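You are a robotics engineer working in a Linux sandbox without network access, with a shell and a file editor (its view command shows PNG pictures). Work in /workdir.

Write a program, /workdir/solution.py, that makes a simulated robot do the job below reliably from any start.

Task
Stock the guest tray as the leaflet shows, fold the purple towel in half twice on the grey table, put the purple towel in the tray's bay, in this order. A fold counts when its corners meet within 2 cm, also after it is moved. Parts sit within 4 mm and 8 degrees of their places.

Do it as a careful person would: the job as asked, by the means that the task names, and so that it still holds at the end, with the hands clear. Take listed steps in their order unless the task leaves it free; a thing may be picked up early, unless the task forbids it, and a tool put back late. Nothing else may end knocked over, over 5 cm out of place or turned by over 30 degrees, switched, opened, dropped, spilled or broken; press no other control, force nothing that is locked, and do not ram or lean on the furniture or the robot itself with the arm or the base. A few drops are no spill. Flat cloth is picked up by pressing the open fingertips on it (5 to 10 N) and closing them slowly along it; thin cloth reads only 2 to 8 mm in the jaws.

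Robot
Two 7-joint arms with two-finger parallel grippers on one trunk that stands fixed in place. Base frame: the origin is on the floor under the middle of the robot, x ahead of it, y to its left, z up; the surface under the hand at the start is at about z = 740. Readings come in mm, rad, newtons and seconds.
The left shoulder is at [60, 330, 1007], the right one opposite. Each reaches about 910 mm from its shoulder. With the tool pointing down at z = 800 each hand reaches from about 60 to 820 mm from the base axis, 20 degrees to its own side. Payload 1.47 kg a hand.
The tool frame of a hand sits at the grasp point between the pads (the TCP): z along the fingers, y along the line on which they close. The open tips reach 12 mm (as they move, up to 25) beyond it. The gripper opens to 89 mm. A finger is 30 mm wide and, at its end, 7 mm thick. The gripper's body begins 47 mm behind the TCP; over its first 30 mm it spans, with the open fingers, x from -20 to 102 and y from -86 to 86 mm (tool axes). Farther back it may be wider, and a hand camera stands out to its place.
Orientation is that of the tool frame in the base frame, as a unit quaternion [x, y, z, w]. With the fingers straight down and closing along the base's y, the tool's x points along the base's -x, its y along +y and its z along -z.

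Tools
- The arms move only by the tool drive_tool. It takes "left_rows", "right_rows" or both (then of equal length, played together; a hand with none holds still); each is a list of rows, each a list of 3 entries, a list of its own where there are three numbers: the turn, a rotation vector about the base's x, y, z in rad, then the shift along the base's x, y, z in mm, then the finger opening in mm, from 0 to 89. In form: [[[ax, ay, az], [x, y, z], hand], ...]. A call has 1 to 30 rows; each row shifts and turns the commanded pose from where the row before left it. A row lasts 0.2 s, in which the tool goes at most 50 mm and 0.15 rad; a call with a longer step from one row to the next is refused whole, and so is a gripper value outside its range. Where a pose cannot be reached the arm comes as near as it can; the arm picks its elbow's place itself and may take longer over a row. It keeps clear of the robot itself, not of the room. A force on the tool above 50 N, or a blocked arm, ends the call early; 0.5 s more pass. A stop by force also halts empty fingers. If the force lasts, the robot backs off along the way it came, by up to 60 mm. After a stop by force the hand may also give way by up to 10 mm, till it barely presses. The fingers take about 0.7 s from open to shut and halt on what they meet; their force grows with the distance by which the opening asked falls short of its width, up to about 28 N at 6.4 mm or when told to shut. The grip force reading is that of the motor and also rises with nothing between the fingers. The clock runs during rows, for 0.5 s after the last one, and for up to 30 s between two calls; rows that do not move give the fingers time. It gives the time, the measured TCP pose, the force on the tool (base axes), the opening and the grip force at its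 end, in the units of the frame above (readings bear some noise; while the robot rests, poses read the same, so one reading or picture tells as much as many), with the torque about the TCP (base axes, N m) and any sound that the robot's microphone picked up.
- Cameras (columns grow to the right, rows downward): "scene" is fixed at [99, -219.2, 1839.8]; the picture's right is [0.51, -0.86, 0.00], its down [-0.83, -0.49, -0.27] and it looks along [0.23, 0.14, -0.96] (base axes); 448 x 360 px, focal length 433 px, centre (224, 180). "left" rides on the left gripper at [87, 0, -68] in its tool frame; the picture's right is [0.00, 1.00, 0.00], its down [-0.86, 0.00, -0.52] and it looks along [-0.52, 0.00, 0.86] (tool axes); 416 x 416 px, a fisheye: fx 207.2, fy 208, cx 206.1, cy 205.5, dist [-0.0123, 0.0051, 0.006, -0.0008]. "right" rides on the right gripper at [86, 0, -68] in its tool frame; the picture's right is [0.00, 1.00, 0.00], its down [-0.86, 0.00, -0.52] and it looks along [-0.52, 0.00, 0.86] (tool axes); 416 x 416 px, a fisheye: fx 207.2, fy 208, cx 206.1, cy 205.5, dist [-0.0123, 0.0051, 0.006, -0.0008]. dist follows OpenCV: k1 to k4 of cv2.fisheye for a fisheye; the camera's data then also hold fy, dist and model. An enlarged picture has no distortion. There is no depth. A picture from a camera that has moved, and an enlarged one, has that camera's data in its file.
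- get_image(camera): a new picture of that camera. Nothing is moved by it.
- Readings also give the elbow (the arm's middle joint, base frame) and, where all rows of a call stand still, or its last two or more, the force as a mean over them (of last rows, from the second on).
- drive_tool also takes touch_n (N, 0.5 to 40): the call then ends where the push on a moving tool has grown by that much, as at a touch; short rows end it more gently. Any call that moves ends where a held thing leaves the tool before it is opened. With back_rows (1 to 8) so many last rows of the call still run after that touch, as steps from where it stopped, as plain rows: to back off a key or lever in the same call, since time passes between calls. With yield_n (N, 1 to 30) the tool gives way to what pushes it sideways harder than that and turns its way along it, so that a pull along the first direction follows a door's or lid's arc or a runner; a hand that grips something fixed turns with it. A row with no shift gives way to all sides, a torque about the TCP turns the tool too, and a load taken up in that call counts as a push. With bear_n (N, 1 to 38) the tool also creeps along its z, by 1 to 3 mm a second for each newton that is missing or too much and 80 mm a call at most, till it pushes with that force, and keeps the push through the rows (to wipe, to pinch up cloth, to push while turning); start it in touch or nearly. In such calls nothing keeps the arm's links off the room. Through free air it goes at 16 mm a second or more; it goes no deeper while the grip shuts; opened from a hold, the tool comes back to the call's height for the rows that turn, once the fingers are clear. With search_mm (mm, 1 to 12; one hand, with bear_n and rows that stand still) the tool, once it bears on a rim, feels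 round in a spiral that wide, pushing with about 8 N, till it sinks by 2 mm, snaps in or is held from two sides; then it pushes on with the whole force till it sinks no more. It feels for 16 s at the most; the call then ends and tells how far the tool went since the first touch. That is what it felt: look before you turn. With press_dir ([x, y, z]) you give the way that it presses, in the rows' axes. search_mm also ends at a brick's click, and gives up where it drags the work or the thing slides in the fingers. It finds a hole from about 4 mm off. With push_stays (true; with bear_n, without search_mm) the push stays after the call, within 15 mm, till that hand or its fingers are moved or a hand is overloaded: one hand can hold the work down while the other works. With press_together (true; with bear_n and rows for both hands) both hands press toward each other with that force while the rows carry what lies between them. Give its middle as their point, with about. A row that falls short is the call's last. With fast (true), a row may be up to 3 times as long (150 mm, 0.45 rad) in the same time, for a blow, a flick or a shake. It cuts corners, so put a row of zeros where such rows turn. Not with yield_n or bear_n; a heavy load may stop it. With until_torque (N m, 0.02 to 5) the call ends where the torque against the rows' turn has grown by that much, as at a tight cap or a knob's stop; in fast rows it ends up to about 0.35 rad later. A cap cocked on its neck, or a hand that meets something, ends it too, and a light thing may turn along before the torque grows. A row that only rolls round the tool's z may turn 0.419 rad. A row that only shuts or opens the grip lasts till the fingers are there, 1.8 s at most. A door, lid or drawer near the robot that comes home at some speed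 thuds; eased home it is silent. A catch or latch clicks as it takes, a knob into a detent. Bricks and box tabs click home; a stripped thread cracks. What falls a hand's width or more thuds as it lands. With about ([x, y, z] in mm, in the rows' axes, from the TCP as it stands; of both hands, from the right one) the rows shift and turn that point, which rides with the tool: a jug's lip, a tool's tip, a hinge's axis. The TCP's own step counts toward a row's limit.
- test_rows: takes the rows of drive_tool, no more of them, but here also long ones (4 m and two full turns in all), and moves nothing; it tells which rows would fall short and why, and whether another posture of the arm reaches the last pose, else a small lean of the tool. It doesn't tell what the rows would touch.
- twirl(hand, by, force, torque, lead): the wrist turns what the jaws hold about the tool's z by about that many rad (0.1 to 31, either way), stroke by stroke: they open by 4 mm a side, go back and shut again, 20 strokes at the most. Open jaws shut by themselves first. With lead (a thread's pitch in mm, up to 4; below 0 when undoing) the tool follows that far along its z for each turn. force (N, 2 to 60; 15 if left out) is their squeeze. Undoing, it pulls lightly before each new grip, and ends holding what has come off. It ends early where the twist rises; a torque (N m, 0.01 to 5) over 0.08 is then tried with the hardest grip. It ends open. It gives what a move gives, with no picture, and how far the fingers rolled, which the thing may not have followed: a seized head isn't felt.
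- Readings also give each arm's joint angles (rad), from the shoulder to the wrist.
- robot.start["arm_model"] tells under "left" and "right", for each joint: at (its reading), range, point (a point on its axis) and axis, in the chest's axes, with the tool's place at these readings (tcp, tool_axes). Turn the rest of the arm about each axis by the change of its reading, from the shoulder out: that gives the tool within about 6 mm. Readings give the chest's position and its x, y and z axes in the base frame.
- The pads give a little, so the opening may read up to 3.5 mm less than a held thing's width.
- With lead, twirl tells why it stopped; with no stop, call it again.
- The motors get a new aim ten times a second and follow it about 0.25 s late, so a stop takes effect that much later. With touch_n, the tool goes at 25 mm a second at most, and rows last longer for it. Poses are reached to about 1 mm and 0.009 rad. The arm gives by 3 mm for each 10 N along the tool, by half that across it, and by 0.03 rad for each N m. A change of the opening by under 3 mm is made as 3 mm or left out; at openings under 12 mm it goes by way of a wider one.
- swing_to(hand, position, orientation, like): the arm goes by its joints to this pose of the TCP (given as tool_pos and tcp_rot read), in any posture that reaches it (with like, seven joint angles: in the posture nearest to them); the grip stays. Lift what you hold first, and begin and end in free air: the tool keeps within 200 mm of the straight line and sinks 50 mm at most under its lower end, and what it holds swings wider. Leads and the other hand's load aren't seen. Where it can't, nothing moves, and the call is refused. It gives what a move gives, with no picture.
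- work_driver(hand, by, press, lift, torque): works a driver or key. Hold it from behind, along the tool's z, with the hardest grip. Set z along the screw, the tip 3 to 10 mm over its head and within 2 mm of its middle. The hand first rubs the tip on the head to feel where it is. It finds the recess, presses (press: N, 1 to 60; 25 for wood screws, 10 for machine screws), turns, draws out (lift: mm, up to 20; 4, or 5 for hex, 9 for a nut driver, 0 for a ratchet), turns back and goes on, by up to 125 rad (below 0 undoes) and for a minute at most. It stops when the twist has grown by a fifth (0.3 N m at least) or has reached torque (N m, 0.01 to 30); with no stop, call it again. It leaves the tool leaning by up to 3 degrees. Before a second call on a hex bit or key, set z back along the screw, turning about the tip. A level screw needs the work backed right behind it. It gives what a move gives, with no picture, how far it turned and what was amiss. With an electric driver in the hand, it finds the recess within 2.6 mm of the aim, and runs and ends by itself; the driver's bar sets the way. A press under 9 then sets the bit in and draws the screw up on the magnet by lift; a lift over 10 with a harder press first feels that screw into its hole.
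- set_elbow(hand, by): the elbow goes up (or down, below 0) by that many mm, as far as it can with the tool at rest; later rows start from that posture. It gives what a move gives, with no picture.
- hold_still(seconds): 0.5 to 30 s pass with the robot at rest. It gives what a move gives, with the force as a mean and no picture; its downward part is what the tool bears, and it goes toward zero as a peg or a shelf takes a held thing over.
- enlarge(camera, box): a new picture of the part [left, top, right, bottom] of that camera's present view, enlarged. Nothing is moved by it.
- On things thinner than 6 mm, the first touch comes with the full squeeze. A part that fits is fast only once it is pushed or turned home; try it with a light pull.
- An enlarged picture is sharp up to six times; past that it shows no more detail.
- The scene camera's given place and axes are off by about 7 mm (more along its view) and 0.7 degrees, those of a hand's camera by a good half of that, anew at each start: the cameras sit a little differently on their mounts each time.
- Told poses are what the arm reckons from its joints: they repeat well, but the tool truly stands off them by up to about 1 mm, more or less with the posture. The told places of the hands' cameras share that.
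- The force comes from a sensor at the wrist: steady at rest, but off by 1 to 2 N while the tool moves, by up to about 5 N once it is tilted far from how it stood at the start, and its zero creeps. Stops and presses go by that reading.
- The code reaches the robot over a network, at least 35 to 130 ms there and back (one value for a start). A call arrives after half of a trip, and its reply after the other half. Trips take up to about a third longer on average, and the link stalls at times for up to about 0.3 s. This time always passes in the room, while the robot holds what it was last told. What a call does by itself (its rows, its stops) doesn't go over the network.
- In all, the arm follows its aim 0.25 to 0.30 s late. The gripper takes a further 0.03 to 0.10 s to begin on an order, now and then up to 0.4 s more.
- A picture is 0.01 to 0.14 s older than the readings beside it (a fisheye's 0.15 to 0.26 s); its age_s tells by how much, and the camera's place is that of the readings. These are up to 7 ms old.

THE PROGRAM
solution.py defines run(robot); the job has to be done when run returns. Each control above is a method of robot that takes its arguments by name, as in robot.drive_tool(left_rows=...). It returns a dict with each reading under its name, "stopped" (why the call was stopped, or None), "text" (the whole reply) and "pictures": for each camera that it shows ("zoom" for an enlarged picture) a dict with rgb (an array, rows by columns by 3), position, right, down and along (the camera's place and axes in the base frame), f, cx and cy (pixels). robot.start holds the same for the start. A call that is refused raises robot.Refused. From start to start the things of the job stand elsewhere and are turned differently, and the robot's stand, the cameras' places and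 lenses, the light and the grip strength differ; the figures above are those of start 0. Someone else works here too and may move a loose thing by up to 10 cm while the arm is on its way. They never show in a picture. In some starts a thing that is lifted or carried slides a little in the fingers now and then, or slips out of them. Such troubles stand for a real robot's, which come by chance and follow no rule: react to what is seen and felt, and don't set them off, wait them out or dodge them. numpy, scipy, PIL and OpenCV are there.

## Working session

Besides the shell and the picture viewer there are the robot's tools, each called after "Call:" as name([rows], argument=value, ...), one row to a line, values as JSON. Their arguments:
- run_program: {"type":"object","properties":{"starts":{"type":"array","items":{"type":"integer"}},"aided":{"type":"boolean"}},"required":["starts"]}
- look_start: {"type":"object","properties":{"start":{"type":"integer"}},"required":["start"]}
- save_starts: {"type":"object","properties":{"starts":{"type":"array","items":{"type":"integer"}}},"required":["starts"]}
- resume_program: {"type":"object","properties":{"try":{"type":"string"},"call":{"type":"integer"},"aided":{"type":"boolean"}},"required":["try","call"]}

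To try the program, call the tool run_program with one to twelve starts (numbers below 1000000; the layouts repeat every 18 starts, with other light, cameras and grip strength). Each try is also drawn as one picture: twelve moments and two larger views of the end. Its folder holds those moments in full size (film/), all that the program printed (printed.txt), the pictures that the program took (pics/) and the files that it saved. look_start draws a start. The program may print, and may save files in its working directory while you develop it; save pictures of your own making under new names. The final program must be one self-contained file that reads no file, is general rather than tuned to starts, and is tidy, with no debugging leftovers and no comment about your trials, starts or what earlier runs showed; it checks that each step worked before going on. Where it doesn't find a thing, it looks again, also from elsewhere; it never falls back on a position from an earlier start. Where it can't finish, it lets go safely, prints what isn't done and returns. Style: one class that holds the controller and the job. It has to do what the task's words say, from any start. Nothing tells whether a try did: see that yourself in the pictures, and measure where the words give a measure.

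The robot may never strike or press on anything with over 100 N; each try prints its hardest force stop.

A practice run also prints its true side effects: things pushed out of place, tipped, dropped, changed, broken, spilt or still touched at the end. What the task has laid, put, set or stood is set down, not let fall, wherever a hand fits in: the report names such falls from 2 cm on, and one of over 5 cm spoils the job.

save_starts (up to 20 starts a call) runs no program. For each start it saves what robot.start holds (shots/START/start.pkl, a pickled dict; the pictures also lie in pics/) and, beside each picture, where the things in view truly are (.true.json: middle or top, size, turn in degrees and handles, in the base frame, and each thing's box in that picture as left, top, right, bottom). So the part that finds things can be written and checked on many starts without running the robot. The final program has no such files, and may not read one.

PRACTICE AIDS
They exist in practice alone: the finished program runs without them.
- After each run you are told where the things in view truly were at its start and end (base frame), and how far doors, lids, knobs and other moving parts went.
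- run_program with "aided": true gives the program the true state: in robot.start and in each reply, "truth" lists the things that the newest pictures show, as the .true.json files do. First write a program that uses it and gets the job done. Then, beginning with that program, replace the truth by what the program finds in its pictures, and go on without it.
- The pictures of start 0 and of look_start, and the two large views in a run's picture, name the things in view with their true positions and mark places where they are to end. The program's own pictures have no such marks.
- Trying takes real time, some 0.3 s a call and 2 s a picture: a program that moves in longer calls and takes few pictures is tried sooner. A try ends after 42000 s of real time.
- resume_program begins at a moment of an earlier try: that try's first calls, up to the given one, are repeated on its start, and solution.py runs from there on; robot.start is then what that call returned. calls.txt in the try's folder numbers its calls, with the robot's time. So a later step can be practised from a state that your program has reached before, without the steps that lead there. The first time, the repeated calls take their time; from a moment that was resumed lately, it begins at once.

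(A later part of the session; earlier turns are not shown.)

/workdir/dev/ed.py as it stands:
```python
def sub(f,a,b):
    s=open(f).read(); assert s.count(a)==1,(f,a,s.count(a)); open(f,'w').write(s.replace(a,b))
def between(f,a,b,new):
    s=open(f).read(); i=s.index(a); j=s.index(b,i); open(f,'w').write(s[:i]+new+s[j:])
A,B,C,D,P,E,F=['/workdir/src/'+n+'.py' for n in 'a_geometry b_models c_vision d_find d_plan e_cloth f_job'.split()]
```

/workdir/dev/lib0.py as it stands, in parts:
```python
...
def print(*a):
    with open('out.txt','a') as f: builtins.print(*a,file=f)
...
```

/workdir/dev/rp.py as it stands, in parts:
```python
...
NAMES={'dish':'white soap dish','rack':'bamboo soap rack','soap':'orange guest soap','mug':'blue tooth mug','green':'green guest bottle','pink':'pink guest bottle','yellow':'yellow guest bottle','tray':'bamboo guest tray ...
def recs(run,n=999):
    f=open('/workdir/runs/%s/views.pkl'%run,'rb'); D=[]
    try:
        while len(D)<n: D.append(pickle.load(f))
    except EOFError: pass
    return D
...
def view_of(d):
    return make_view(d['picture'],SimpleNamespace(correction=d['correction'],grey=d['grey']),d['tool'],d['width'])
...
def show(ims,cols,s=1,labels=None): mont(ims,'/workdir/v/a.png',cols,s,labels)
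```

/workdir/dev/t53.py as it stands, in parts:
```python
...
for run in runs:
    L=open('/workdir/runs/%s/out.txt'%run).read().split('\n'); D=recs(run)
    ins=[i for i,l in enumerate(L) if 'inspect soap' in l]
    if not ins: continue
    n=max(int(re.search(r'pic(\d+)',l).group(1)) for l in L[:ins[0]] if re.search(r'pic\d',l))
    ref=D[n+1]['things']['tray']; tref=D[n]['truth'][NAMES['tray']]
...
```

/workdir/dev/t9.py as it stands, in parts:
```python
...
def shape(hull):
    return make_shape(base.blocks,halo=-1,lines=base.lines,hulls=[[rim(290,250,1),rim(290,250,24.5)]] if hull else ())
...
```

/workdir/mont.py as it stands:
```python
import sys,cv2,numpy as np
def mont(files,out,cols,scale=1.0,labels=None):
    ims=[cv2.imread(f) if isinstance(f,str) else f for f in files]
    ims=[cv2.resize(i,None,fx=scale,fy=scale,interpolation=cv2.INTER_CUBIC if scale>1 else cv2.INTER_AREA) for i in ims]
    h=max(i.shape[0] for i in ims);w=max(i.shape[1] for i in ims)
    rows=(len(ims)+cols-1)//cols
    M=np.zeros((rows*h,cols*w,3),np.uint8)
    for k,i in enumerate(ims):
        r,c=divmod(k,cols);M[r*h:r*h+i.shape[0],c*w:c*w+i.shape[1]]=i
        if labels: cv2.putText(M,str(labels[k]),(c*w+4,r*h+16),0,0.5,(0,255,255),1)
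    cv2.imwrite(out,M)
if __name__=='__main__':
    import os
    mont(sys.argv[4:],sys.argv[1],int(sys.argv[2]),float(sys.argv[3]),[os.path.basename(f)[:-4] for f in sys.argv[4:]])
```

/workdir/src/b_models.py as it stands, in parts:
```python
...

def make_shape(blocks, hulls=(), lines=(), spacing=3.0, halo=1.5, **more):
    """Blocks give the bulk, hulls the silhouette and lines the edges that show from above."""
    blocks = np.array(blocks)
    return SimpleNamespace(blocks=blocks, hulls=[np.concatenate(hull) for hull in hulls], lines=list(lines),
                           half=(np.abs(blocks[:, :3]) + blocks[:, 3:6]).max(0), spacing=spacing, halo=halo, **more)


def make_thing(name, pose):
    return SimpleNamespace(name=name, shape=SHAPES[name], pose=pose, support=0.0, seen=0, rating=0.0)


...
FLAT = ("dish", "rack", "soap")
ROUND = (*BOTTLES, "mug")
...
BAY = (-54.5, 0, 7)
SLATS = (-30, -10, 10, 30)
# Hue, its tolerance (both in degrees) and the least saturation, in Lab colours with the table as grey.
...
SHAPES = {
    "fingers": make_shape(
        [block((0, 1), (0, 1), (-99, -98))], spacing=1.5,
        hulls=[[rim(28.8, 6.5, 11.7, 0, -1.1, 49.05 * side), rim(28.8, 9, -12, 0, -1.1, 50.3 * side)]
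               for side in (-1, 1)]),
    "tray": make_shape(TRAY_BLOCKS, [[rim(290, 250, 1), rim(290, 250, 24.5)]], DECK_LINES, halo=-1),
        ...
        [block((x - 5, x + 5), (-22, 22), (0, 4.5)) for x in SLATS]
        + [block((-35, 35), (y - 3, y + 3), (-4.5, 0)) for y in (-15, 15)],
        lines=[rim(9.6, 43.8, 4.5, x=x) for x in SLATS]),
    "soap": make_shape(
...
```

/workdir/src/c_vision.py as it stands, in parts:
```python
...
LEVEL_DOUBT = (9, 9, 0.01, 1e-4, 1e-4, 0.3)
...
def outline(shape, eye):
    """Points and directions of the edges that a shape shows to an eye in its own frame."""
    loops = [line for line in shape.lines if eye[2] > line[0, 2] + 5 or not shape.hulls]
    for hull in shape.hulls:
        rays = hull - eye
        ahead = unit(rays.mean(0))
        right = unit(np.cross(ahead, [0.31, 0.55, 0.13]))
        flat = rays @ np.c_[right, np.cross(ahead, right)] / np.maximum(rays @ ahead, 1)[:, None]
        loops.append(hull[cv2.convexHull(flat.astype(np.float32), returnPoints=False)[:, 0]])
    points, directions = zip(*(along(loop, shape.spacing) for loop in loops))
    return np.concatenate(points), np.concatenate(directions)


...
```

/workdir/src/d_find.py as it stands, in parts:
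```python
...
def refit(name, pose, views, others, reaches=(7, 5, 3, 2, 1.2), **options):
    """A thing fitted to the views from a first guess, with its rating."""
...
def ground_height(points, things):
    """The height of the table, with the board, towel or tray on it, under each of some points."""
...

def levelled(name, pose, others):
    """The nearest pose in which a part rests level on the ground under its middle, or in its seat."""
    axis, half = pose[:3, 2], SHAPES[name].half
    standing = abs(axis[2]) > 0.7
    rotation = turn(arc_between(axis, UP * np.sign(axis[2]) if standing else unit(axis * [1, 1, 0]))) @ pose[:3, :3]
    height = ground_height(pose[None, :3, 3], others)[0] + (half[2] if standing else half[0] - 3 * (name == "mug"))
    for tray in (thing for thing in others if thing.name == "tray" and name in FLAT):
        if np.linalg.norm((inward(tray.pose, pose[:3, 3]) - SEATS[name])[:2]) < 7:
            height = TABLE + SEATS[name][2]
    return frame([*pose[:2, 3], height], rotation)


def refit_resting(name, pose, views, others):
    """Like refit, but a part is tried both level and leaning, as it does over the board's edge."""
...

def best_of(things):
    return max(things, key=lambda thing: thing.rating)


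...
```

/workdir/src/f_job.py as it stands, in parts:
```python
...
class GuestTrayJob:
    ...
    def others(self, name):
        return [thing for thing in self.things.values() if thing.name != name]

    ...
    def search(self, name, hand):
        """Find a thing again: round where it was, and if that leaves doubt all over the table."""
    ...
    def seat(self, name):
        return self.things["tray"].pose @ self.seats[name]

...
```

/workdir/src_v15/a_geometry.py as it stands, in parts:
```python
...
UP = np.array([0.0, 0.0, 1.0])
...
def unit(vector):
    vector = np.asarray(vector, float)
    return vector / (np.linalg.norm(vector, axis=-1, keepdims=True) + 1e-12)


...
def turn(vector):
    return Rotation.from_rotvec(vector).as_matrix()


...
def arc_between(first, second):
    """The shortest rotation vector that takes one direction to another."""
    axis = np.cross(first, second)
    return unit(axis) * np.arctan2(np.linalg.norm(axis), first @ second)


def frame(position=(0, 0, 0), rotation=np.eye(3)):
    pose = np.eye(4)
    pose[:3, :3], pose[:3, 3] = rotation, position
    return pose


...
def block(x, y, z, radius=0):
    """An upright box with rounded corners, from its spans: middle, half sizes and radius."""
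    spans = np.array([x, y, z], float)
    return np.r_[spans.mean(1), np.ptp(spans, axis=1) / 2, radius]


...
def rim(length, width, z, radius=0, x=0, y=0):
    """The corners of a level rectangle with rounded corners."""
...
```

```bash
cd /workdir; grep -h " rack " runs/070_start99/out.txt | cut -c1-130; grep -l -E "(rack|dish|soap) .*tilt [0-9]+/(9[0-9]|8[0-9]|1[0-9][0-9]) " runs/*/out.txt; cat > dev/t66.py <<'EOF'
exec(open('/workdir/dev/rp.py').read())
D=recs('070_start99'); ims=[]
for i in range(13,36):
    d=D[i]; T=d['truth']
    if T and NAMES['rack'] in T and 'dist' not in d['picture'] and len(ims)<8: ims.append(cv2.resize(np.asarray(d['picture']['rgb'])[...,::-1],(300,300))); print(i,{k:v for k,v in T[NAMES['rack']].items() if k!='box'})
show(ims,4)
EOF
python3 dev/t66.py
```

```text
    pic12 rack [448.5 294.7 754.6] yaw 90 r0.54 err [ 0.5 -0.3  1.6] tilt 1/0 yaw 0.3
    pic12 rack [449.2 294.6 753.5] yaw 90 r0.58 err [ 1.2 -0.4  0.5] tilt 0/0 yaw -0.0
stock rack [t136 c87 cpu18]
   plan rack left [510.  -60.  748.5] cost 4.1 w44/16 lean/swivel [0.  1.7 0.  1.5]
    pic22 rack [449.3 294.  753.5] yaw 90 r0.69 err [ 1.3 -1.   0.5] tilt 0/0 yaw -0.0
 search rack left [t156 c101 cpu19]
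    pic25 rack [503.4 -57.5 747.9] yaw 174 r0.49 err [ 0.4 -0.5 -2.1] tilt 1/180 yaw 0.2
   plan rack right direct cost 0.2 w44/16 lean/swivel [ 0.  -0.7  0.   0.3]
    pic26 rack [504.1 -57.4 747.6] yaw 174 r0.53 err [ 1.1 -0.4 -2.4] tilt 0/180 yaw -0.1
    pic27 rack [ 372.9 -363.8  799.1] yaw -167 r0.37 err [ 3.9  0.2 -0.9] tilt 1/179 yaw 0.1
    pic30 rack [ 370.  -363.9  767.4] yaw -165 r0.39 err [3.  1.1 0.4] tilt 6/180 yaw 3.4
runs/068_start88/out.txt
runs/070_start99/out.txt
runs/071_start130/out.txt
13 {'name': 'bamboo soap rack', 'centre': [448.0, 295.0, 753.0], 'size': [70.0, 44.0, 9.0], 'yaw': -90.0, 'tilt': 0, 'foot_top_z': [749.0, 758.0]}
14 {'name': 'bamboo soap rack', 'centre': [448.0, 295.0, 753.0], 'size': [70.0, 44.0, 9.0], 'yaw': -90.0, 'tilt': 0, 'foot_top_z': [749.0, 758.0]}
15 {'name': 'bamboo soap rack', 'centre': [448.0, 295.0, 753.0], 'size': [70.0, 44.0, 9.0], 'yaw': -90.0, 'tilt': 0, 'foot_top_z': [749.0, 758.0]}
16 {'name': 'bamboo soap rack', 'centre': [448.0, 295.0, 753.0], 'size': [70.0, 44.0, 9.0], 'yaw': -90.0, 'tilt': 0, 'foot_top_z': [749.0, 758.0]}
17 {'name': 'bamboo soap rack', 'centre': [448.0, 295.0, 753.0], 'size': [70.0, 44.0, 9.0], 'yaw': -90.0, 'tilt': 0, 'foot_top_z': [749.0, 758.0]}
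18 {'name': 'bamboo soap rack', 'centre': [448.0, 295.0, 753.0], 'size': [70.0, 44.0, 9.0], 'yaw': -90.0, 'tilt': 0, 'foot_top_z': [749.0, 758.0]}
20 {'name': 'bamboo soap rack', 'centre': [448.0, 295.0, 753.0], 'size': [70.0, 44.0, 9.0], 'yaw': -90.0, 'tilt': 0, 'foot_top_z': [749.0, 758.0]}
22 {'name': 'bamboo soap rack', 'centre': [448.0, 295.0, 753.0], 'size': [70.0, 44.0, 9.0], 'yaw': -90.0, 'tilt': 0, 'foot_top_z': [749.0, 758.0]}
```

View /workdir/v/a.png

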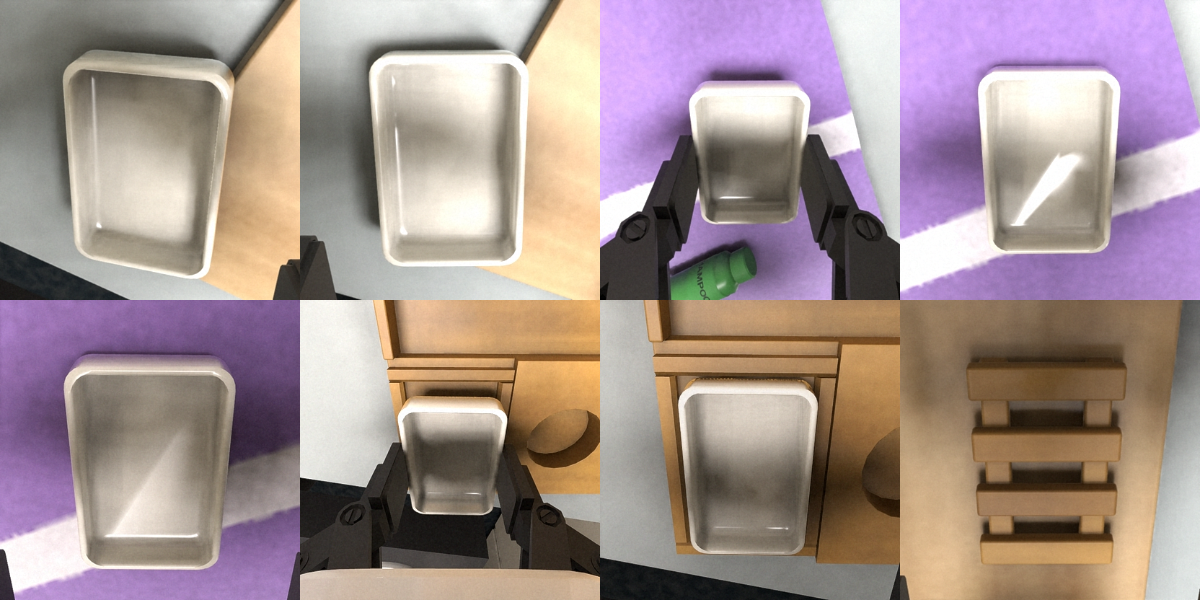

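```bash
cd /workdir; grep -E "(rack|dish|soap) .*tilt [0-9]+/(9[0-9]|8[0-9]|1[0-9][0-9]) " runs/068_start88/out.txt; cat > dev/t66.py <<'EOF'
exec(open('/workdir/dev/rp.py').read())
D=recs('070_start99',32); ims=[cv2.resize(np.asarray(D[i]['picture']['rgb'])[...,::-1],(400,400)) for i in (25,26,27,29)]
D=recs('071_start130',50); ims+=[cv2.resize(np.asarray(D[i]['picture']['rgb'])[...,::-1],(400,400)) for i in (35,49)]
show(ims,3)
EOF
python3 dev/t66.py; cat dev/debug.py
```

```text
    pic32 soap [344.2  73.3 757. ] yaw 136 r0.71 err [-0.8 -0.7 -3. ] tilt 0/176 yaw 0.6
    pic33 soap [343.7  73.6 757.9] yaw 135 r0.78 err [-1.3 -0.4 -2.1] tilt 4/176 yaw 0.1
    pic34 soap [ 449.  -288.1  804.3] yaw 117 r0.62 err [-1.  -0.1 -0.7] tilt 1/179 yaw -0.5
    pic37 soap [ 448.6 -285.8  783.4] yaw 115 r0.75 err [-0.4  0.2 -1.6] tilt 1/180 yaw 0.5


# ---- dev only
import pickle, time, traceback, builtins
def log(*a):
    with open('out.txt','a') as f: builtins.print(*a,file=f)
np.set_printoptions(precision=1,suppress=True,linewidth=200)
NAMES={'dish':'white soap dish','rack':'bamboo soap rack','soap':'orange guest soap','mug':'blue tooth mug','green':'green guest bottle','pink':'pink guest bottle','yellow':'yellow guest bottle','tray':'bamboo guest tray','board':'toiletries board','towel':'purple towel','leaflet':'guest tray leaflet'}
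def fk(m,q):
    P=np.array(m['point'],float); A=np.array(m['axis'],float)
    for i in range(7):
        r=turn(A[i]*(q[i]-m['at'][i])); P[i+1:]=(P[i+1:]-P[i])@r.T+P[i]; A[i+1:]=A[i+1:]@r.T
    return P,A
class Spy:
    elbow=wrist=0
    def __init__(s,robot): s.r=robot; s.start=robot.start; s.Refused=robot.Refused; s.calls=0; s.truth={}; s.pics=0
    def __getattr__(s,k):
        def call(**a):
            s.calls+=1; r=getattr(s.r,k)(**a); s.last=r
            if k in('get_image','enlarge'):
                T=r.get('truth') or []; T=T['things'] if isinstance(T,dict) else T
                s.truth={t['name']:t for t in T} if k=='get_image' and a['camera']=='scene' else {**s.truth,**{t['name']:t for t in T}}
            if 'left_joint angles' in r and 'arm_model' in s.start:
                P,A=fk(s.start['arm_model']['left'],r['left_joint angles']); e=max((P[3]+150*A[3])[1],0); w=(P[5]+120*A[5])[1]
                s.elbow=max(s.elbow,e); s.wrist=max(s.wrist,w)
                if k not in('get_image','enlarge','test_rows') and ('left_rows' in a or a.get('hand')=='left'):
                    with open('joints.txt','a') as f: builtins.print('c%d t%.0f %s'%(s.calls,r['clock'],k[:5]),'tool %4d %4d %4d'%tuple(r['left_tool_pos']),'q',' '.join('%5.2f'%x for x in r['left_joint angles']),'elbow %4d %4d %4d'%tuple(r['left_elbow']),'bulge %d %d'%(e,w),(r.get('stopped') or '')[:50],file=f)
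            if r.get('stopped'): log('      stop:',r['stopped'][:70])
            if k=='test_rows' and 'every row' not in r['text']: log('      test:',r['text'][:150])
            if 'sound' in r and r['sound']: log('      sound:',r['sound'])
            return r
        return call
class Debug(GuestTrayJob):
    depth=0
    def look(s,hand,*a,**k):
        v=super().look(hand,*a,**k); r=s.robot
        pickle.dump(dict(n=r.pics,hand=hand,picture=next(iter(r.last['pictures'].values())),tool=v.tool,width=s.width(hand),correction=v.camera.correction.copy(),grey=v.camera.grey,
                         things={n:t.pose for n,t in s.things.items()},truth=dict(r.truth),clock=s.reading['clock']),open('views.pkl','ab'))
        r.pics+=1; return v
    def note(s,t):
        super().note(t); s.tell(t)
    def tell(s,t):
        T=s.robot.truth.get(NAMES.get(t.name)); e=''
        if T and t.name=='towel': e='size %s '%t.size+('err %s'%(t.corners-T['own_corners'])[:,:2].round().astype(int).tolist() if t.size[0]>260 else 'c0 err %s '%(t.corners[0]-T['own_corners'][0])[:2]+s.stack())
        elif T and t.name=='leaflet': e='err %s'%(t.pose[:2,3]-T['centre'][:2]+[96.5,0])
        elif T: e='err %s tilt %.0f/%s yaw %.1f'%((t.pose[:3,3]-T['centre'])[:3 if t.name in PARTS else 2],np.degrees(np.arccos(min(1,t.pose[2,2]))),T['tilt'],(np.degrees(heading(t.pose[:3,0]))-T['yaw']+90)%180-90 if t.name not in ROUND else 0)
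        log('    pic%d %s %s yaw %.0f r%.2f'%(s.robot.pics-1,t.name,t.pose[:3,3],np.degrees(heading(t.pose[:3,0])),t.rating),e)
        pickle.dump(dict(n=s.robot.pics-1,name=t.name,pose=t.pose),open('notes.pkl','ab'))
    def stack(s):
        T=s.robot.truth.get('purple towel')
        if not T: return ''
        c=np.array(T['own_corners']); m=np.array(T['centre']); g=m-c.mean(0); sp=np.linalg.norm((c[:,None]-c[None])[...,:2],axis=2).max()
        an=heading(g)+np.arctan2(61,86) if sp<100 else heading(c[0]-c[1])-np.pi/2; L=(c-c[0])@turn(UP*an)
        if sp>100: return 'HALF left %s right %s top %d'%((L[3]-L[0]).round(),(L[2]-L[1]).round(),T['top_z']-740)
        out=' '.join('%3d,%3d,%2d'%(*L[i,:2],c[i,2]-740) for i in(0,3,2,1))+' top %d SPREAD %.0f at %s %.0fdeg'%(T['top_z']-740,sp,c[0,:2],np.degrees(an))
        tr=s.things['tray'].pose
        if abs(inward(tr,m)[:2]).max()<140: out+=' BAY mid %s c0 %s turn %.0f'%(inward(tr,m).round(),inward(tr,c[0]).round(),np.degrees(wrap(an-heading(tr[:3,0])-np.pi/2)))
        return out
    def check_hold(s,hands,n):
        log('    hold',[(s.width(h),s.reading[h+'_grip_force'],round(s.pose(h)[2,3])) for h in hands]); super().check_hold(hands,n)
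    def peek(s,tag,h='right'):
        s.look(h); T=s.robot.truth['purple towel']; tr=s.things['towel'].pose; t=inward(tr,backed(s.pose(h),-25)[:3,3]); c=inward(tr,T['own_corners'])[[0,3,2,1]]
        log('    PEEK %-7s w%4.1f tips %4d%4d%4d |'%(tag,s.width(h),*t),' |'.join('%4d%4d%4d'%tuple(x.round()) for x in c),'| mid',inward(tr,T['centre']).round(),'top %d'%(T['top_z']-740))
    def pinch(s,grips,*a):
        super().pinch(grips,*a)
    def scoop(s,h,place,u,side):
        s.peek('before'); log('   scoop side',side); d=s.drive
        def dr(p,*a,**k):
            r=d(p,*a,**k)
            if 'bear_n' in k: log('    BEAR first %.1f second %.1f lean %.2f'%(s.fingertip_place(h,u)[2]-740,s.fingertip_place(h,-u)[2]-740,np.linalg.norm(posture(h,s.pose(h))[0])),s.reading[h+'_ft_force'],s.reading[h+'_grip_force'])
            return r
        s.drive=dr
        try: super().scoop(h,place,u,side)
        finally: del s.drive
        s.peek('pinched')
    def final(s):
        s.travel('right',s.station(*np.clip(s.things['tray'].pose[:2,3],(340,-520),(480,0)),0,935),89); s.look('right'); log('FINAL',s.stack())
    def slide_towel(s,spot,n):
        if spot is not None: log('    SLIDE',n,(spot-s.things['towel'].pose)[:2,3])
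        return super().slide_towel(spot,n)
    def release(s,sides,*a):
        if len(a)==5: s.bpeek('down'); log('   side',sides)
        super().release(sides,*a)
        if len(a)==5: s.bpeek('free')
    def quick(s):
        T=s.robot.start['truth']; T={t['name']:t for t in (T['things'] if isinstance(T,dict) else T)}
        s.swing("right", pointing_down((400, -380, 1000), 0)); s.swing("left", pointing_down((400, 290, 1000), -np.pi / 2)); s.note(find_walls([s.look("left")]))
        views=s.survey(); T.update(s.robot.truth)
        for h in HANDS: calibrate_on_fingers(views[h])
        for n in('tray','board'): s.things[n]=make_thing(n,frame([*T[NAMES[n]]['centre'][:2],TABLE],turn(UP*np.radians(T[NAMES[n]]['yaw']))))
        for n in ROUND: s.things[n]=make_thing(n,frame(T[NAMES[n]]['centre'])) if T[NAMES[n]]['centre'][2]>775 else make_thing(n,frame([500,900,700]))
        s.things['leaflet']=make_thing('leaflet',frame(np.r_[T[NAMES['leaflet']]['centre'][:2],TABLE]-[96.5,0,0])); s.brink=T['grey table']['top'][0]-415
        fit([s.things['tray']],views['right'],[],(3,2,1.5,1),LEVEL_DOUBT,camera=s.cameras['right'])
        R={n:s.things.pop(n) for n in ROUND}; s.note(find_towel(views['left']+views['right'],6)); s.fold_towel(); s.things.update(R); s.carry_towel()
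    def stock_tray(s):
        if not CFG.get('towel'): super().stock_tray()
    def lower(s,goal,entry,direct):
        if direct and CFG.get('offset') and s.load.name in('dish',*ROUND) and s.load.name not in CFG: CFG[s.load.name]=1; goal=shifted(goal,goal[:3,1]*CFG['offset'])
        return super().lower(goal,entry,direct)
    def measure_tray(s,h,*a):
        if s.load and s.load.name=='bundle': s.bpeek('hang')
        super().measure_tray(h,*a)
    def inspect(s,*a):
        if CFG.get('towel'): s.seated=set(PARTS); return s.look_around('right',s.things['tray'].pose[:3,3])
        v=super().inspect(*a)
        for n in('soap',*ROUND):
            t=refit_expected(n,s.seat(n),v,s.others(n),[np.eye(4)]); log('    inspect',n,'r%.2f'%t.rating,misfit(n,t.pose,s.seat(n))*[1,1,57.3])
        return v
    def prepare(s):
        super().prepare()
        for n in('tray','board'): s.tell(s.things[n])
        for h in HANDS: log('   cam',h,s.cameras[h].correction[:3,3],1e3*Rotation.from_matrix(s.cameras[h].correction[:3,:3]).as_rotvec())
    def plan(s,*a):
        p=super().plan(*a)
        if p: log('   plan',p.name,p.hand,'direct' if p.direct else p.goal[:3,3],'cost %.1f w%.0f/%.0f'%(p.cost,p.width,p.slack),'lean/swivel',np.array([[np.linalg.norm(posture(p.hand,q)[0]),posture(p.hand,q)[1]] for q in(p.take,p.put)]).ravel())
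        return p
    def set_grip(s,h,o):
        super().set_grip(h,o); log('    grip %.0f -> %.1f %.0fN'%(o,s.width(h),s.reading[h+'_grip_force']),s.pose(h)[:3,3],'F',s.reading[h+'_ft_force'])
    def measure_load(s,*a):
        old=s.load.hold; super().measure_load(*a)
        log('    hold change',(s.load.hold-old)[:3,3],np.degrees(turn_between(old,s.load.hold)))
    def drive(s,paths,*a,**k):
        r=super().drive(paths,*a,**k)
        if 'touch_n' in k or k.get('step')==10:
            for h,p in paths.items(): log('    ','touch' if 'touch_n' in k else 'servo',r,(s.pose(h)-p[-1])[:3,3],1e3*turn_between(p[-1],s.pose(h)),'F',s.reading[h+'_ft_force'])
        return r
    def check(s,h,n):
        super().check(h,n); log('    misfit',misfit(n,s.things[n].pose,s.seat(n))*[1,1,57.3],n in s.seated)
def bpeek(s,tag):
    h='right'; s.look(h); T=s.robot.truth['purple towel']; tr=s.things['tray'].pose@frame(BAY,turn(UP*np.pi/2)); c=inward(tr,T['own_corners'])[[0,3,2,1]]
    if c[0,1]*0+(c[:,0].mean()-inward(tr,T['centre'])[0])>0 and not hasattr(s,'flip'): s.flip=True
    s.flip=getattr(s,'flip',False)
    if s.flip: tr=tr@frame(rotation=turn(UP*np.pi)); c=inward(tr,T['own_corners'])[[0,3,2,1]]
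    t=inward(tr,backed(s.pose(h),-fingertip(s.width(h)))[:3,3]); sp=np.linalg.norm((c[:,None]-c[None])[...,:2],axis=2).max()
    log('    PEEK %-7s w%4.1f F%5.1f tips %4d%4d%4d |'%(tag,s.width(h),s.reading[h+'_ft_force'][2],*t),' |'.join('%4d%4d%4d'%tuple(x.round()) for x in c),'| mid',inward(tr,T['centre']).round(),'top %d S%.0f'%(T['top_z']-747,sp))
Debug.bpeek=bpeek

def traced(name):
    f=getattr(Debug,name)
    def g(s,*a,**k):
        log('%s%s %s [t%.0f c%d cpu%.0f]'%(' '*s.depth,name,' '.join(str(x) for x in a if isinstance(x,(str,bool,int))),s.reading['clock'],s.robot.calls,time.process_time())); s.depth+=1
        try: return f(s,*a,**k)
        except Exception as e:
            if not hasattr(e,'told'): e.told=1; log('  !! TROUBLE',repr(e)[:200])
            raise
        finally: s.depth-=1
    setattr(Debug,name,g)
for name in 'prepare stock pick put search let_go swing feel fold_towel stow_towel arrange_towel inspect fold_near fold_left carry_towel pinch release look_at_towel'.split():
    if hasattr(Debug,name): traced(name)
CFG={}
_tm=towel_misfit
def towel_misfit(*a):
    r=_tm(*a); log('    stretch %.0f'%r); return r
def run(robot):
    if 'state' not in CFG: CFG.update(CFGS.get(round(float(robot.start['pictures']['scene']['position'][0]+robot.start['pictures']['scene']['position'][1]),1),{}))
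    globals().update(CFG.get('set',{})); log('CFG',{k:v for k,v in CFG.items() if k!='state'})
    job=Debug(Spy(robot))
    try:
        if 'state' in CFG:
            import base64; S=pickle.loads(base64.b64decode(CFG['state'])); job.things={n:make_thing(n,p) for n,p in S['things'].items()}; job.brink=S['brink']
            for h in HANDS: job.cameras[h].correction,job.cameras[h].grey=S[h]
            job.seats={n:inverse(S['things']['tray'])@S['things'][n] for n in PARTS if n in S['things']}; job.seated=set(job.seats)
            for name in CFG['steps']: getattr(job,name)()
        elif CFG.get('xp'): getattr(job,CFG['xp'])()
        elif CFG.get('towel'): job.quick()
        else: job.work()
    except Exception: log(traceback.format_exc()); builtins.print('CRASH')
    log('END t%.0f calls %d pics %d cpu %.0f'%(job.reading['clock'],job.robot.calls,job.robot.pics,time.process_time()),'left bulges %.0f %.0f'%(job.robot.elbow,job.robot.wrist))
```

View /workdir/v/a.png

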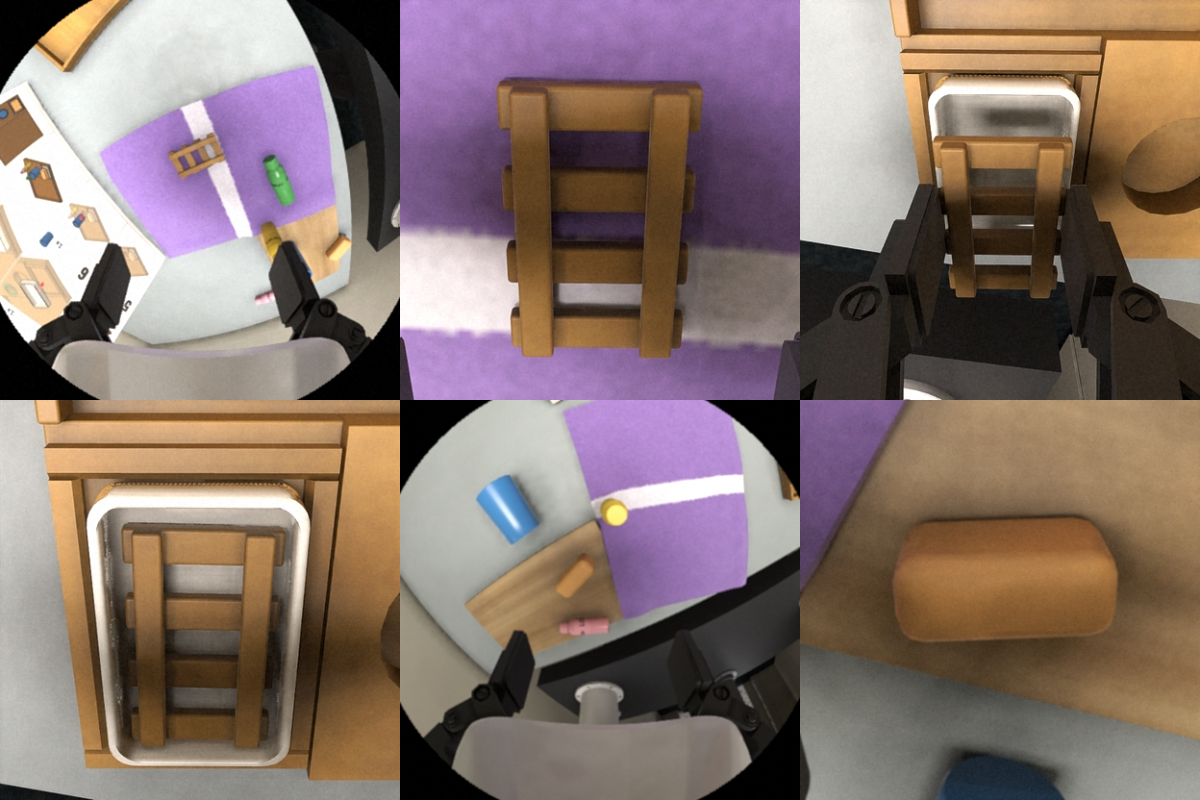

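```bash
cd /workdir; rm -rf src_v16; cp -r src src_v16; cat > /tmp/e.py <<'EOF'
exec(open('/workdir/dev/ed.py').read())
sub(B,'''def make_shape(blocks, hulls=(), lines=(), spacing=3.0, halo=1.5, **more):
    """Blocks give the bulk, hulls the silhouette and lines the edges that show from above."""
    blocks = np.array(blocks)
    return SimpleNamespace(blocks=blocks, hulls=[np.concatenate(hull) for hull in hulls], lines=list(lines),
                           half=(np.abs(blocks[:, :3]) + blocks[:, 3:6]).max(0), spacing=spacing, halo=halo, **more)
''','''def make_shape(blocks, hulls=(), lines=(), underside=(), spacing=3.0, halo=1.5):
    """Blocks give the bulk, hulls the silhouette, lines the edges that show from above and underside the others."""
    blocks = np.array(blocks)
    return SimpleNamespace(blocks=blocks, hulls=[np.concatenate(hull) for hull in hulls], lines=list(lines),
                           underside=list(underside), half=(np.abs(blocks[:, :3]) + blocks[:, 3:6]).max(0),
                           spacing=spacing, halo=halo)
''')
sub(B,'''        + [block((-35, 35), (y - 3, y + 3), (-4.5, 0)) for y in (-15, 15)],
        lines=[rim(9.6, 43.8, 4.5, x=x) for x in SLATS]),''','''        + [block((-35, 35), (y - 4, y + 4), (-4.5, 0)) for y in (-15, 15)],
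        lines=[rim(9.6, 43.8, 4.5, x=x) for x in SLATS],
        underside=[rim(9.6, 43.8, 0, x=x) for x in SLATS] + [rim(69.6, 7.6, -4.5, y=y) for y in (-15, 15)]),''')
sub(C,'''    loops = [line for line in shape.lines if eye[2] > line[0, 2] + 5 or not shape.hulls]
''','''    loops = [line for line in shape.lines if eye[2] > line[0, 2] + 5 or not shape.hulls]
    if eye[2] < 0 and shape.underside:
        loops = list(shape.underside)
''')
between(D,'def levelled(','    for tray in (thing','''def levelled(name, pose, others):
    """The nearest pose in which a part rests level on the ground under its middle, or in its seat."""
    if name == "soap" and pose[2, 2] < -0.7:
        pose = pose @ frame(rotation=turn([np.pi, 0, 0]))
    half, upmost = SHAPES[name].half, np.abs(pose[2, :3]).argmax()
    if name in ROUND and abs(pose[2, 2]) < 0.7:
        tilt, height = arc_between(pose[:3, 2], unit(pose[:3, 2] * [1, 1, 0])), half[0] - 3 * (name == "mug")
    else:
        tilt, height = arc_between(pose[:3, upmost], UP * np.sign(pose[2, upmost])), half[upmost]
    height += ground_height(pose[None, :3, 3], others)[0]
''')
sub(D,'''    return frame([*pose[:2, 3], height], rotation)
''','''    return frame([*pose[:2, 3], height], turn(tilt) @ pose[:3, :3])
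''')
sub(D,'''def best_of(things):''','''def refit_fallen(name, pose, views, others):
    """Like refit_resting, but a flat part is also tried on the other faces that it may have landed on."""
    thing = refit_resting(name, pose, views, others)
    faces = [levelled(name, thing.pose @ frame(rotation=turn(np.radians(each))), others) for each in FALLS.get(name, ())]
    fallen = best_of([thing, *(refit(name, face, views, others, doubt=LEVEL_DOUBT) for face in faces)])
    return fallen if fallen.rating > 1.2 * thing.rating else thing


def best_of(things):''')
sub(B,'''SLATS = (''','''# The turns, in degrees, by which a flat part that is dropped may come to rest on another face.
FALLS = {"dish": [(180, 0, 0)], "rack": [(180, 0, 0)], "soap": [(90, 0, 0), (0, 90, 0)]}
SLATS = (''')
EOF
python3 /tmp/e.py; cat > dev/t67.py <<'EOF'
exec(open('/workdir/dev/rp.py').read())
import re
def ratios(name,pose,views,others):
    t=refit_resting(name,pose,views,others)
    F=[refit(name,levelled(name,t.pose@frame(rotation=turn(np.radians(e))),others),views,others,doubt=LEVEL_DOUBT) for e in FALLS[name]]
    return t,F
runs=sorted(glob.glob('runs/0[67]?_start*')); runs=[r[5:] for r in runs if r[5:8] in sys.argv[2:]][int(sys.argv[1])::2]
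for run in runs:
    L=open('runs/%s/out.txt'%run).read().split('\n'); D=recs(run); out=run[1:].replace('_start',' ')
    for i,l in enumerate(L):
        if l.strip().startswith('pick'):
            name=L[i-1].split()[1] if L[i-1].strip().startswith('plan') else None
            nx=[x for x in L[i+1:i+4] if x.strip().startswith('pic') and ' %s '%name in x]
            if name in FLAT and nx:
                k=int(re.search(r'pic(\d+)',nx[0]).group(1)); d=D[k]; others=[make_thing(n,p) for n,p in d['things'].items() if n!=name]
                t,F=ratios(name,d['things'][name],[view_of(d)],others); tilt=int(re.search(r'tilt \d+/(\d+)',nx[0]).group(1))
                out+=' | %s %.2f %s%s'%(name[0],t.rating,'/'.join('%.2f'%(f.rating/t.rating) for f in F),' T%d'%tilt if tilt>30 else '')
    print(out,flush=True)
EOF
python3 dev/t67.py 0 070 071 > dev/o1.txt 2>&1 & python3 dev/t67.py 1 070 071 > dev/o2.txt 2>&1; wait; cat dev/o1.txt dev/o2.txt
```

```text
70 109 | d 0.72 0.75 | d 0.79 0.49 | r 0.64 0.38 | s 0.74 0.45/0.09 | s 0.70 0.29/0.09
70 111 | d 0.73 0.84 | d 0.77 0.46 | r 0.69 0.38 | r 0.76 0.31 | s 0.69 0.16/0.08 | s 0.68 0.17/0.09 | s 0.65 0.18/0.09 | s 0.79 0.21/0.06
70 113 | d 0.69 0.72 | d 0.77 0.42 | r 0.65 0.35 | s 0.77 0.27/0.21
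70 116 | d 0.74 0.61 | d 0.69 0.72 | d 0.72 0.76 | d 0.76 0.57 | r 0.64 0.40 | r 0.64 0.33 | s 0.79 0.29/0.06 | s 0.79 0.23/0.07
70 304 | d 0.78 0.56 | d 0.78 0.28 | r 0.64 0.37 | r 0.71 0.32 | s 0.71 0.35/0.16
70 88 | d 0.75 0.66 | d 0.75 0.52 | r 0.70 0.34 | r 0.71 0.34 | r 0.66 0.31 | s 0.70 0.39/0.23
71 126 | d 0.77 0.71 | d 0.78 0.51 | r 0.69 0.36 | r 0.69 0.30 | s 0.73 0.33/0.15
71 131 | d 0.75 0.79 | d 0.77 0.52 | r 0.66 0.36 | r 0.67 0.34 | s 0.78 0.23/0.20 | s 0.78 0.34/0.44
71 133 | d 0.75 0.55 | d 0.74 0.51 | d 0.77 0.54 | r 0.68 0.36 | r 0.72 0.32 | r 0.68 0.44 | r 0.64 0.41 | s 0.75 0.25/0.08 | s 0.72 0.29/0.08
71 136 | d 0.40 0.73 | d 0.38 0.80 | d 0.73 0.52 | d 0.71 0.52 | d 0.75 0.49 | r 0.74 0.33 | r 0.69 0.31 | s 0.73 0.27/0.09 | s 0.73 0.14/0.10 | s 0.76 0.28/0.04
71 139 | d 0.81 0.54 | d 0.79 0.51 | r 0.64 0.35 | r 0.71 0.32 | s 0.80 0.20/0.08 | s 0.79 0.16/0.08
71 141 | d 0.79 0.66 | d 0.76 0.54 | r 0.74 0.35 | r 0.71 0.29 | s 0.67 0.27/0.10 | s 0.77 0.24/0.08
70 110 | d 0.65 0.73 | d 0.72 0.61 | r 0.65 0.33 | s 0.73 0.39/0.08
70 112 | d 0.79 0.55 | d 0.76 0.73 | r 0.74 0.24 | r 0.75 0.34 | r 0.74 0.25 | s 0.73 0.14/0.07 | s 0.77 0.21/0.08
70 114 | d 0.78 0.59 | d 0.75 0.55 | r 0.59 0.31 | r 0.76 0.26 | s 0.67 0.22/0.05
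70 119 | d 0.70 0.88 | d 0.75 0.48 | r 0.66 0.44 | s 0.75 0.30/0.05 | s 0.67 0.32/0.09
70 307 | d 0.74 0.70 | d 0.77 0.39 | d 0.70 0.46 | r 0.60 0.46 | r 0.58 0.44 | r 0.68 0.55 | s 0.70 0.36/0.08
70 99 | d 0.76 0.39 | d 0.67 0.68 | d 0.75 0.47 | r 0.69 0.36 | r 0.53 0.97 T180 | s 0.72 0.24/0.07 | s 0.75 0.16/0.08 | s 0.75 0.27/0.09
71 130 | d 0.69 0.53 | d 0.74 0.72 | d 0.64 0.74 | r 0.70 0.24 | r 0.73 0.29 | s 0.70 0.15/0.10 | s 0.54 0.37/0.07 T90
71 132 | d 0.81 0.55 | d 0.82 0.57 | d 0.75 0.52 | r 0.62 0.27 | r 0.76 0.31 | s 0.69 0.28/0.05
71 135 | d 0.81 0.51 | d 0.80 0.44 | d 0.84 0.55 | d 0.77 0.53 | r 0.69 0.41 | r 0.71 0.31 | s 0.76 0.20/0.07 | s 0.79 0.18/0.07
71 138 | d 0.73 0.76 | d 0.76 0.54 | r 0.70 0.41 | r 0.74 0.29 | s 0.75 0.18/0.19
71 140 | d 0.68 0.89 | d 0.80 0.43 | r 0.73 0.27 | r 0.74 0.27 | s 0.66 0.46/0.10 | s 0.76 0.19/0.08
71 215 | d 0.74 0.57 | d 0.75 0.42 | r 0.66 0.34 | r 0.77 0.30 | s 0.67 0.42/0.08 | s 0.80 0.21/0.05
```

```bash
cd /workdir; ls; wc -l src/*.py; diff -r src src_v16; cat build.sh
```

```text
__pycache__
b1.py
b2.py
b3.py
build.sh
cv.sh
dev
exp1.py
last.sh
last1.sh
lg.sh
mk.py
mont.py
pics
runs
sb.py
shots
show.sh
sm.py
solution.py
src
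src_v1
src_v10
src_v11
src_v12
src_v13
src_v14
src_v15
src_v16
src_v2
src_v3
src_v4
src_v5
src_v6
src_v7
src_v8
src_v9
start0
v
vw.sh
x1.py
  147 src/a_geometry.py
   73 src/b_models.py
  202 src/c_vision.py
  323 src/d_find.py
  270 src/d_plan.py
   86 src/e_cloth.py
  682 src/f_job.py
 1783 total
diff -r src/b_models.py src_v16/b_models.py
5,6c5,6
< def make_shape(blocks, hulls=(), lines=(), underside=(), spacing=3.0, halo=1.5):
<     """Blocks give the bulk, hulls the silhouette, lines the edges that show from above and underside the others."""
---
> def make_shape(blocks, hulls=(), lines=(), spacing=3.0, halo=1.5, **more):
>     """Blocks give the bulk, hulls the silhouette and lines the edges that show from above."""
9,10c9
<                            underside=list(underside), half=(np.abs(blocks[:, :3]) + blocks[:, 3:6]).max(0),
<                            spacing=spacing, halo=halo)
---
>                            half=(np.abs(blocks[:, :3]) + blocks[:, 3:6]).max(0), spacing=spacing, halo=halo, **more)
27,28d25
< # The turns, in degrees, by which a flat part that is dropped may come to rest on another face.
< FALLS = {"dish": [(180, 0, 0)], "rack": [(180, 0, 0)], "soap": [(90, 0, 0), (0, 90, 0)]}
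58,60c55,56
<         + [block((-35, 35), (y - 4, y + 4), (-4.5, 0)) for y in (-15, 15)],
<         lines=[rim(9.6, 43.8, 4.5, x=x) for x in SLATS],
<         underside=[rim(9.6, 43.8, 0, x=x) for x in SLATS] + [rim(69.6, 7.6, -4.5, y=y) for y in (-15, 15)]),
---
>         + [block((-35, 35), (y - 3, y + 3), (-4.5, 0)) for y in (-15, 15)],
>         lines=[rim(9.6, 43.8, 4.5, x=x) for x in SLATS]),
diff -r src/c_vision.py src_v16/c_vision.py
81,82d80
<     if eye[2] < 0 and shape.underside:
<         loops = list(shape.underside)
diff -r src/d_find.py src_v16/d_find.py
187,194c187,190
<     if name == "soap" and pose[2, 2] < -0.7:
<         pose = pose @ frame(rotation=turn([np.pi, 0, 0]))
<     half, upmost = SHAPES[name].half, np.abs(pose[2, :3]).argmax()
<     if name in ROUND and abs(pose[2, 2]) < 0.7:
<         tilt, height = arc_between(pose[:3, 2], unit(pose[:3, 2] * [1, 1, 0])), half[0] - 3 * (name == "mug")
<     else:
<         tilt, height = arc_between(pose[:3, upmost], UP * np.sign(pose[2, upmost])), half[upmost]
<     height += ground_height(pose[None, :3, 3], others)[0]
---
>     axis, half = pose[:3, 2], SHAPES[name].half
>     standing = abs(axis[2]) > 0.7
>     rotation = turn(arc_between(axis, UP * np.sign(axis[2]) if standing else unit(axis * [1, 1, 0]))) @ pose[:3, :3]
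>     height = ground_height(pose[None, :3, 3], others)[0] + (half[2] if standing else half[0] - 3 * (name == "mug"))
198c194
<     return frame([*pose[:2, 3], height], turn(tilt) @ pose[:3, :3])
---
>     return frame([*pose[:2, 3], height], rotation)
218,225d213
< 
< 
< def refit_fallen(name, pose, views, others):
<     """Like refit_resting, but a flat part is also tried on the other faces that it may have landed on."""
<     thing = refit_resting(name, pose, views, others)
<     faces = [levelled(name, thing.pose @ frame(rotation=turn(np.radians(each))), others) for each in FALLS.get(name, ())]
<     fallen = best_of([thing, *(refit(name, face, views, others, doubt=LEVEL_DOUBT) for face in faces)])
<     return fallen if fallen.rating > 1.2 * thing.rating else thing
#!/bin/bash
# build.sh [extra files]: joins the sources (and dev extras) into solution.py
cd /workdir; cat src/[a-f]_*.py "$@" > solution.py; python3 -m py_compile solution.py && wc -l solution.py
```

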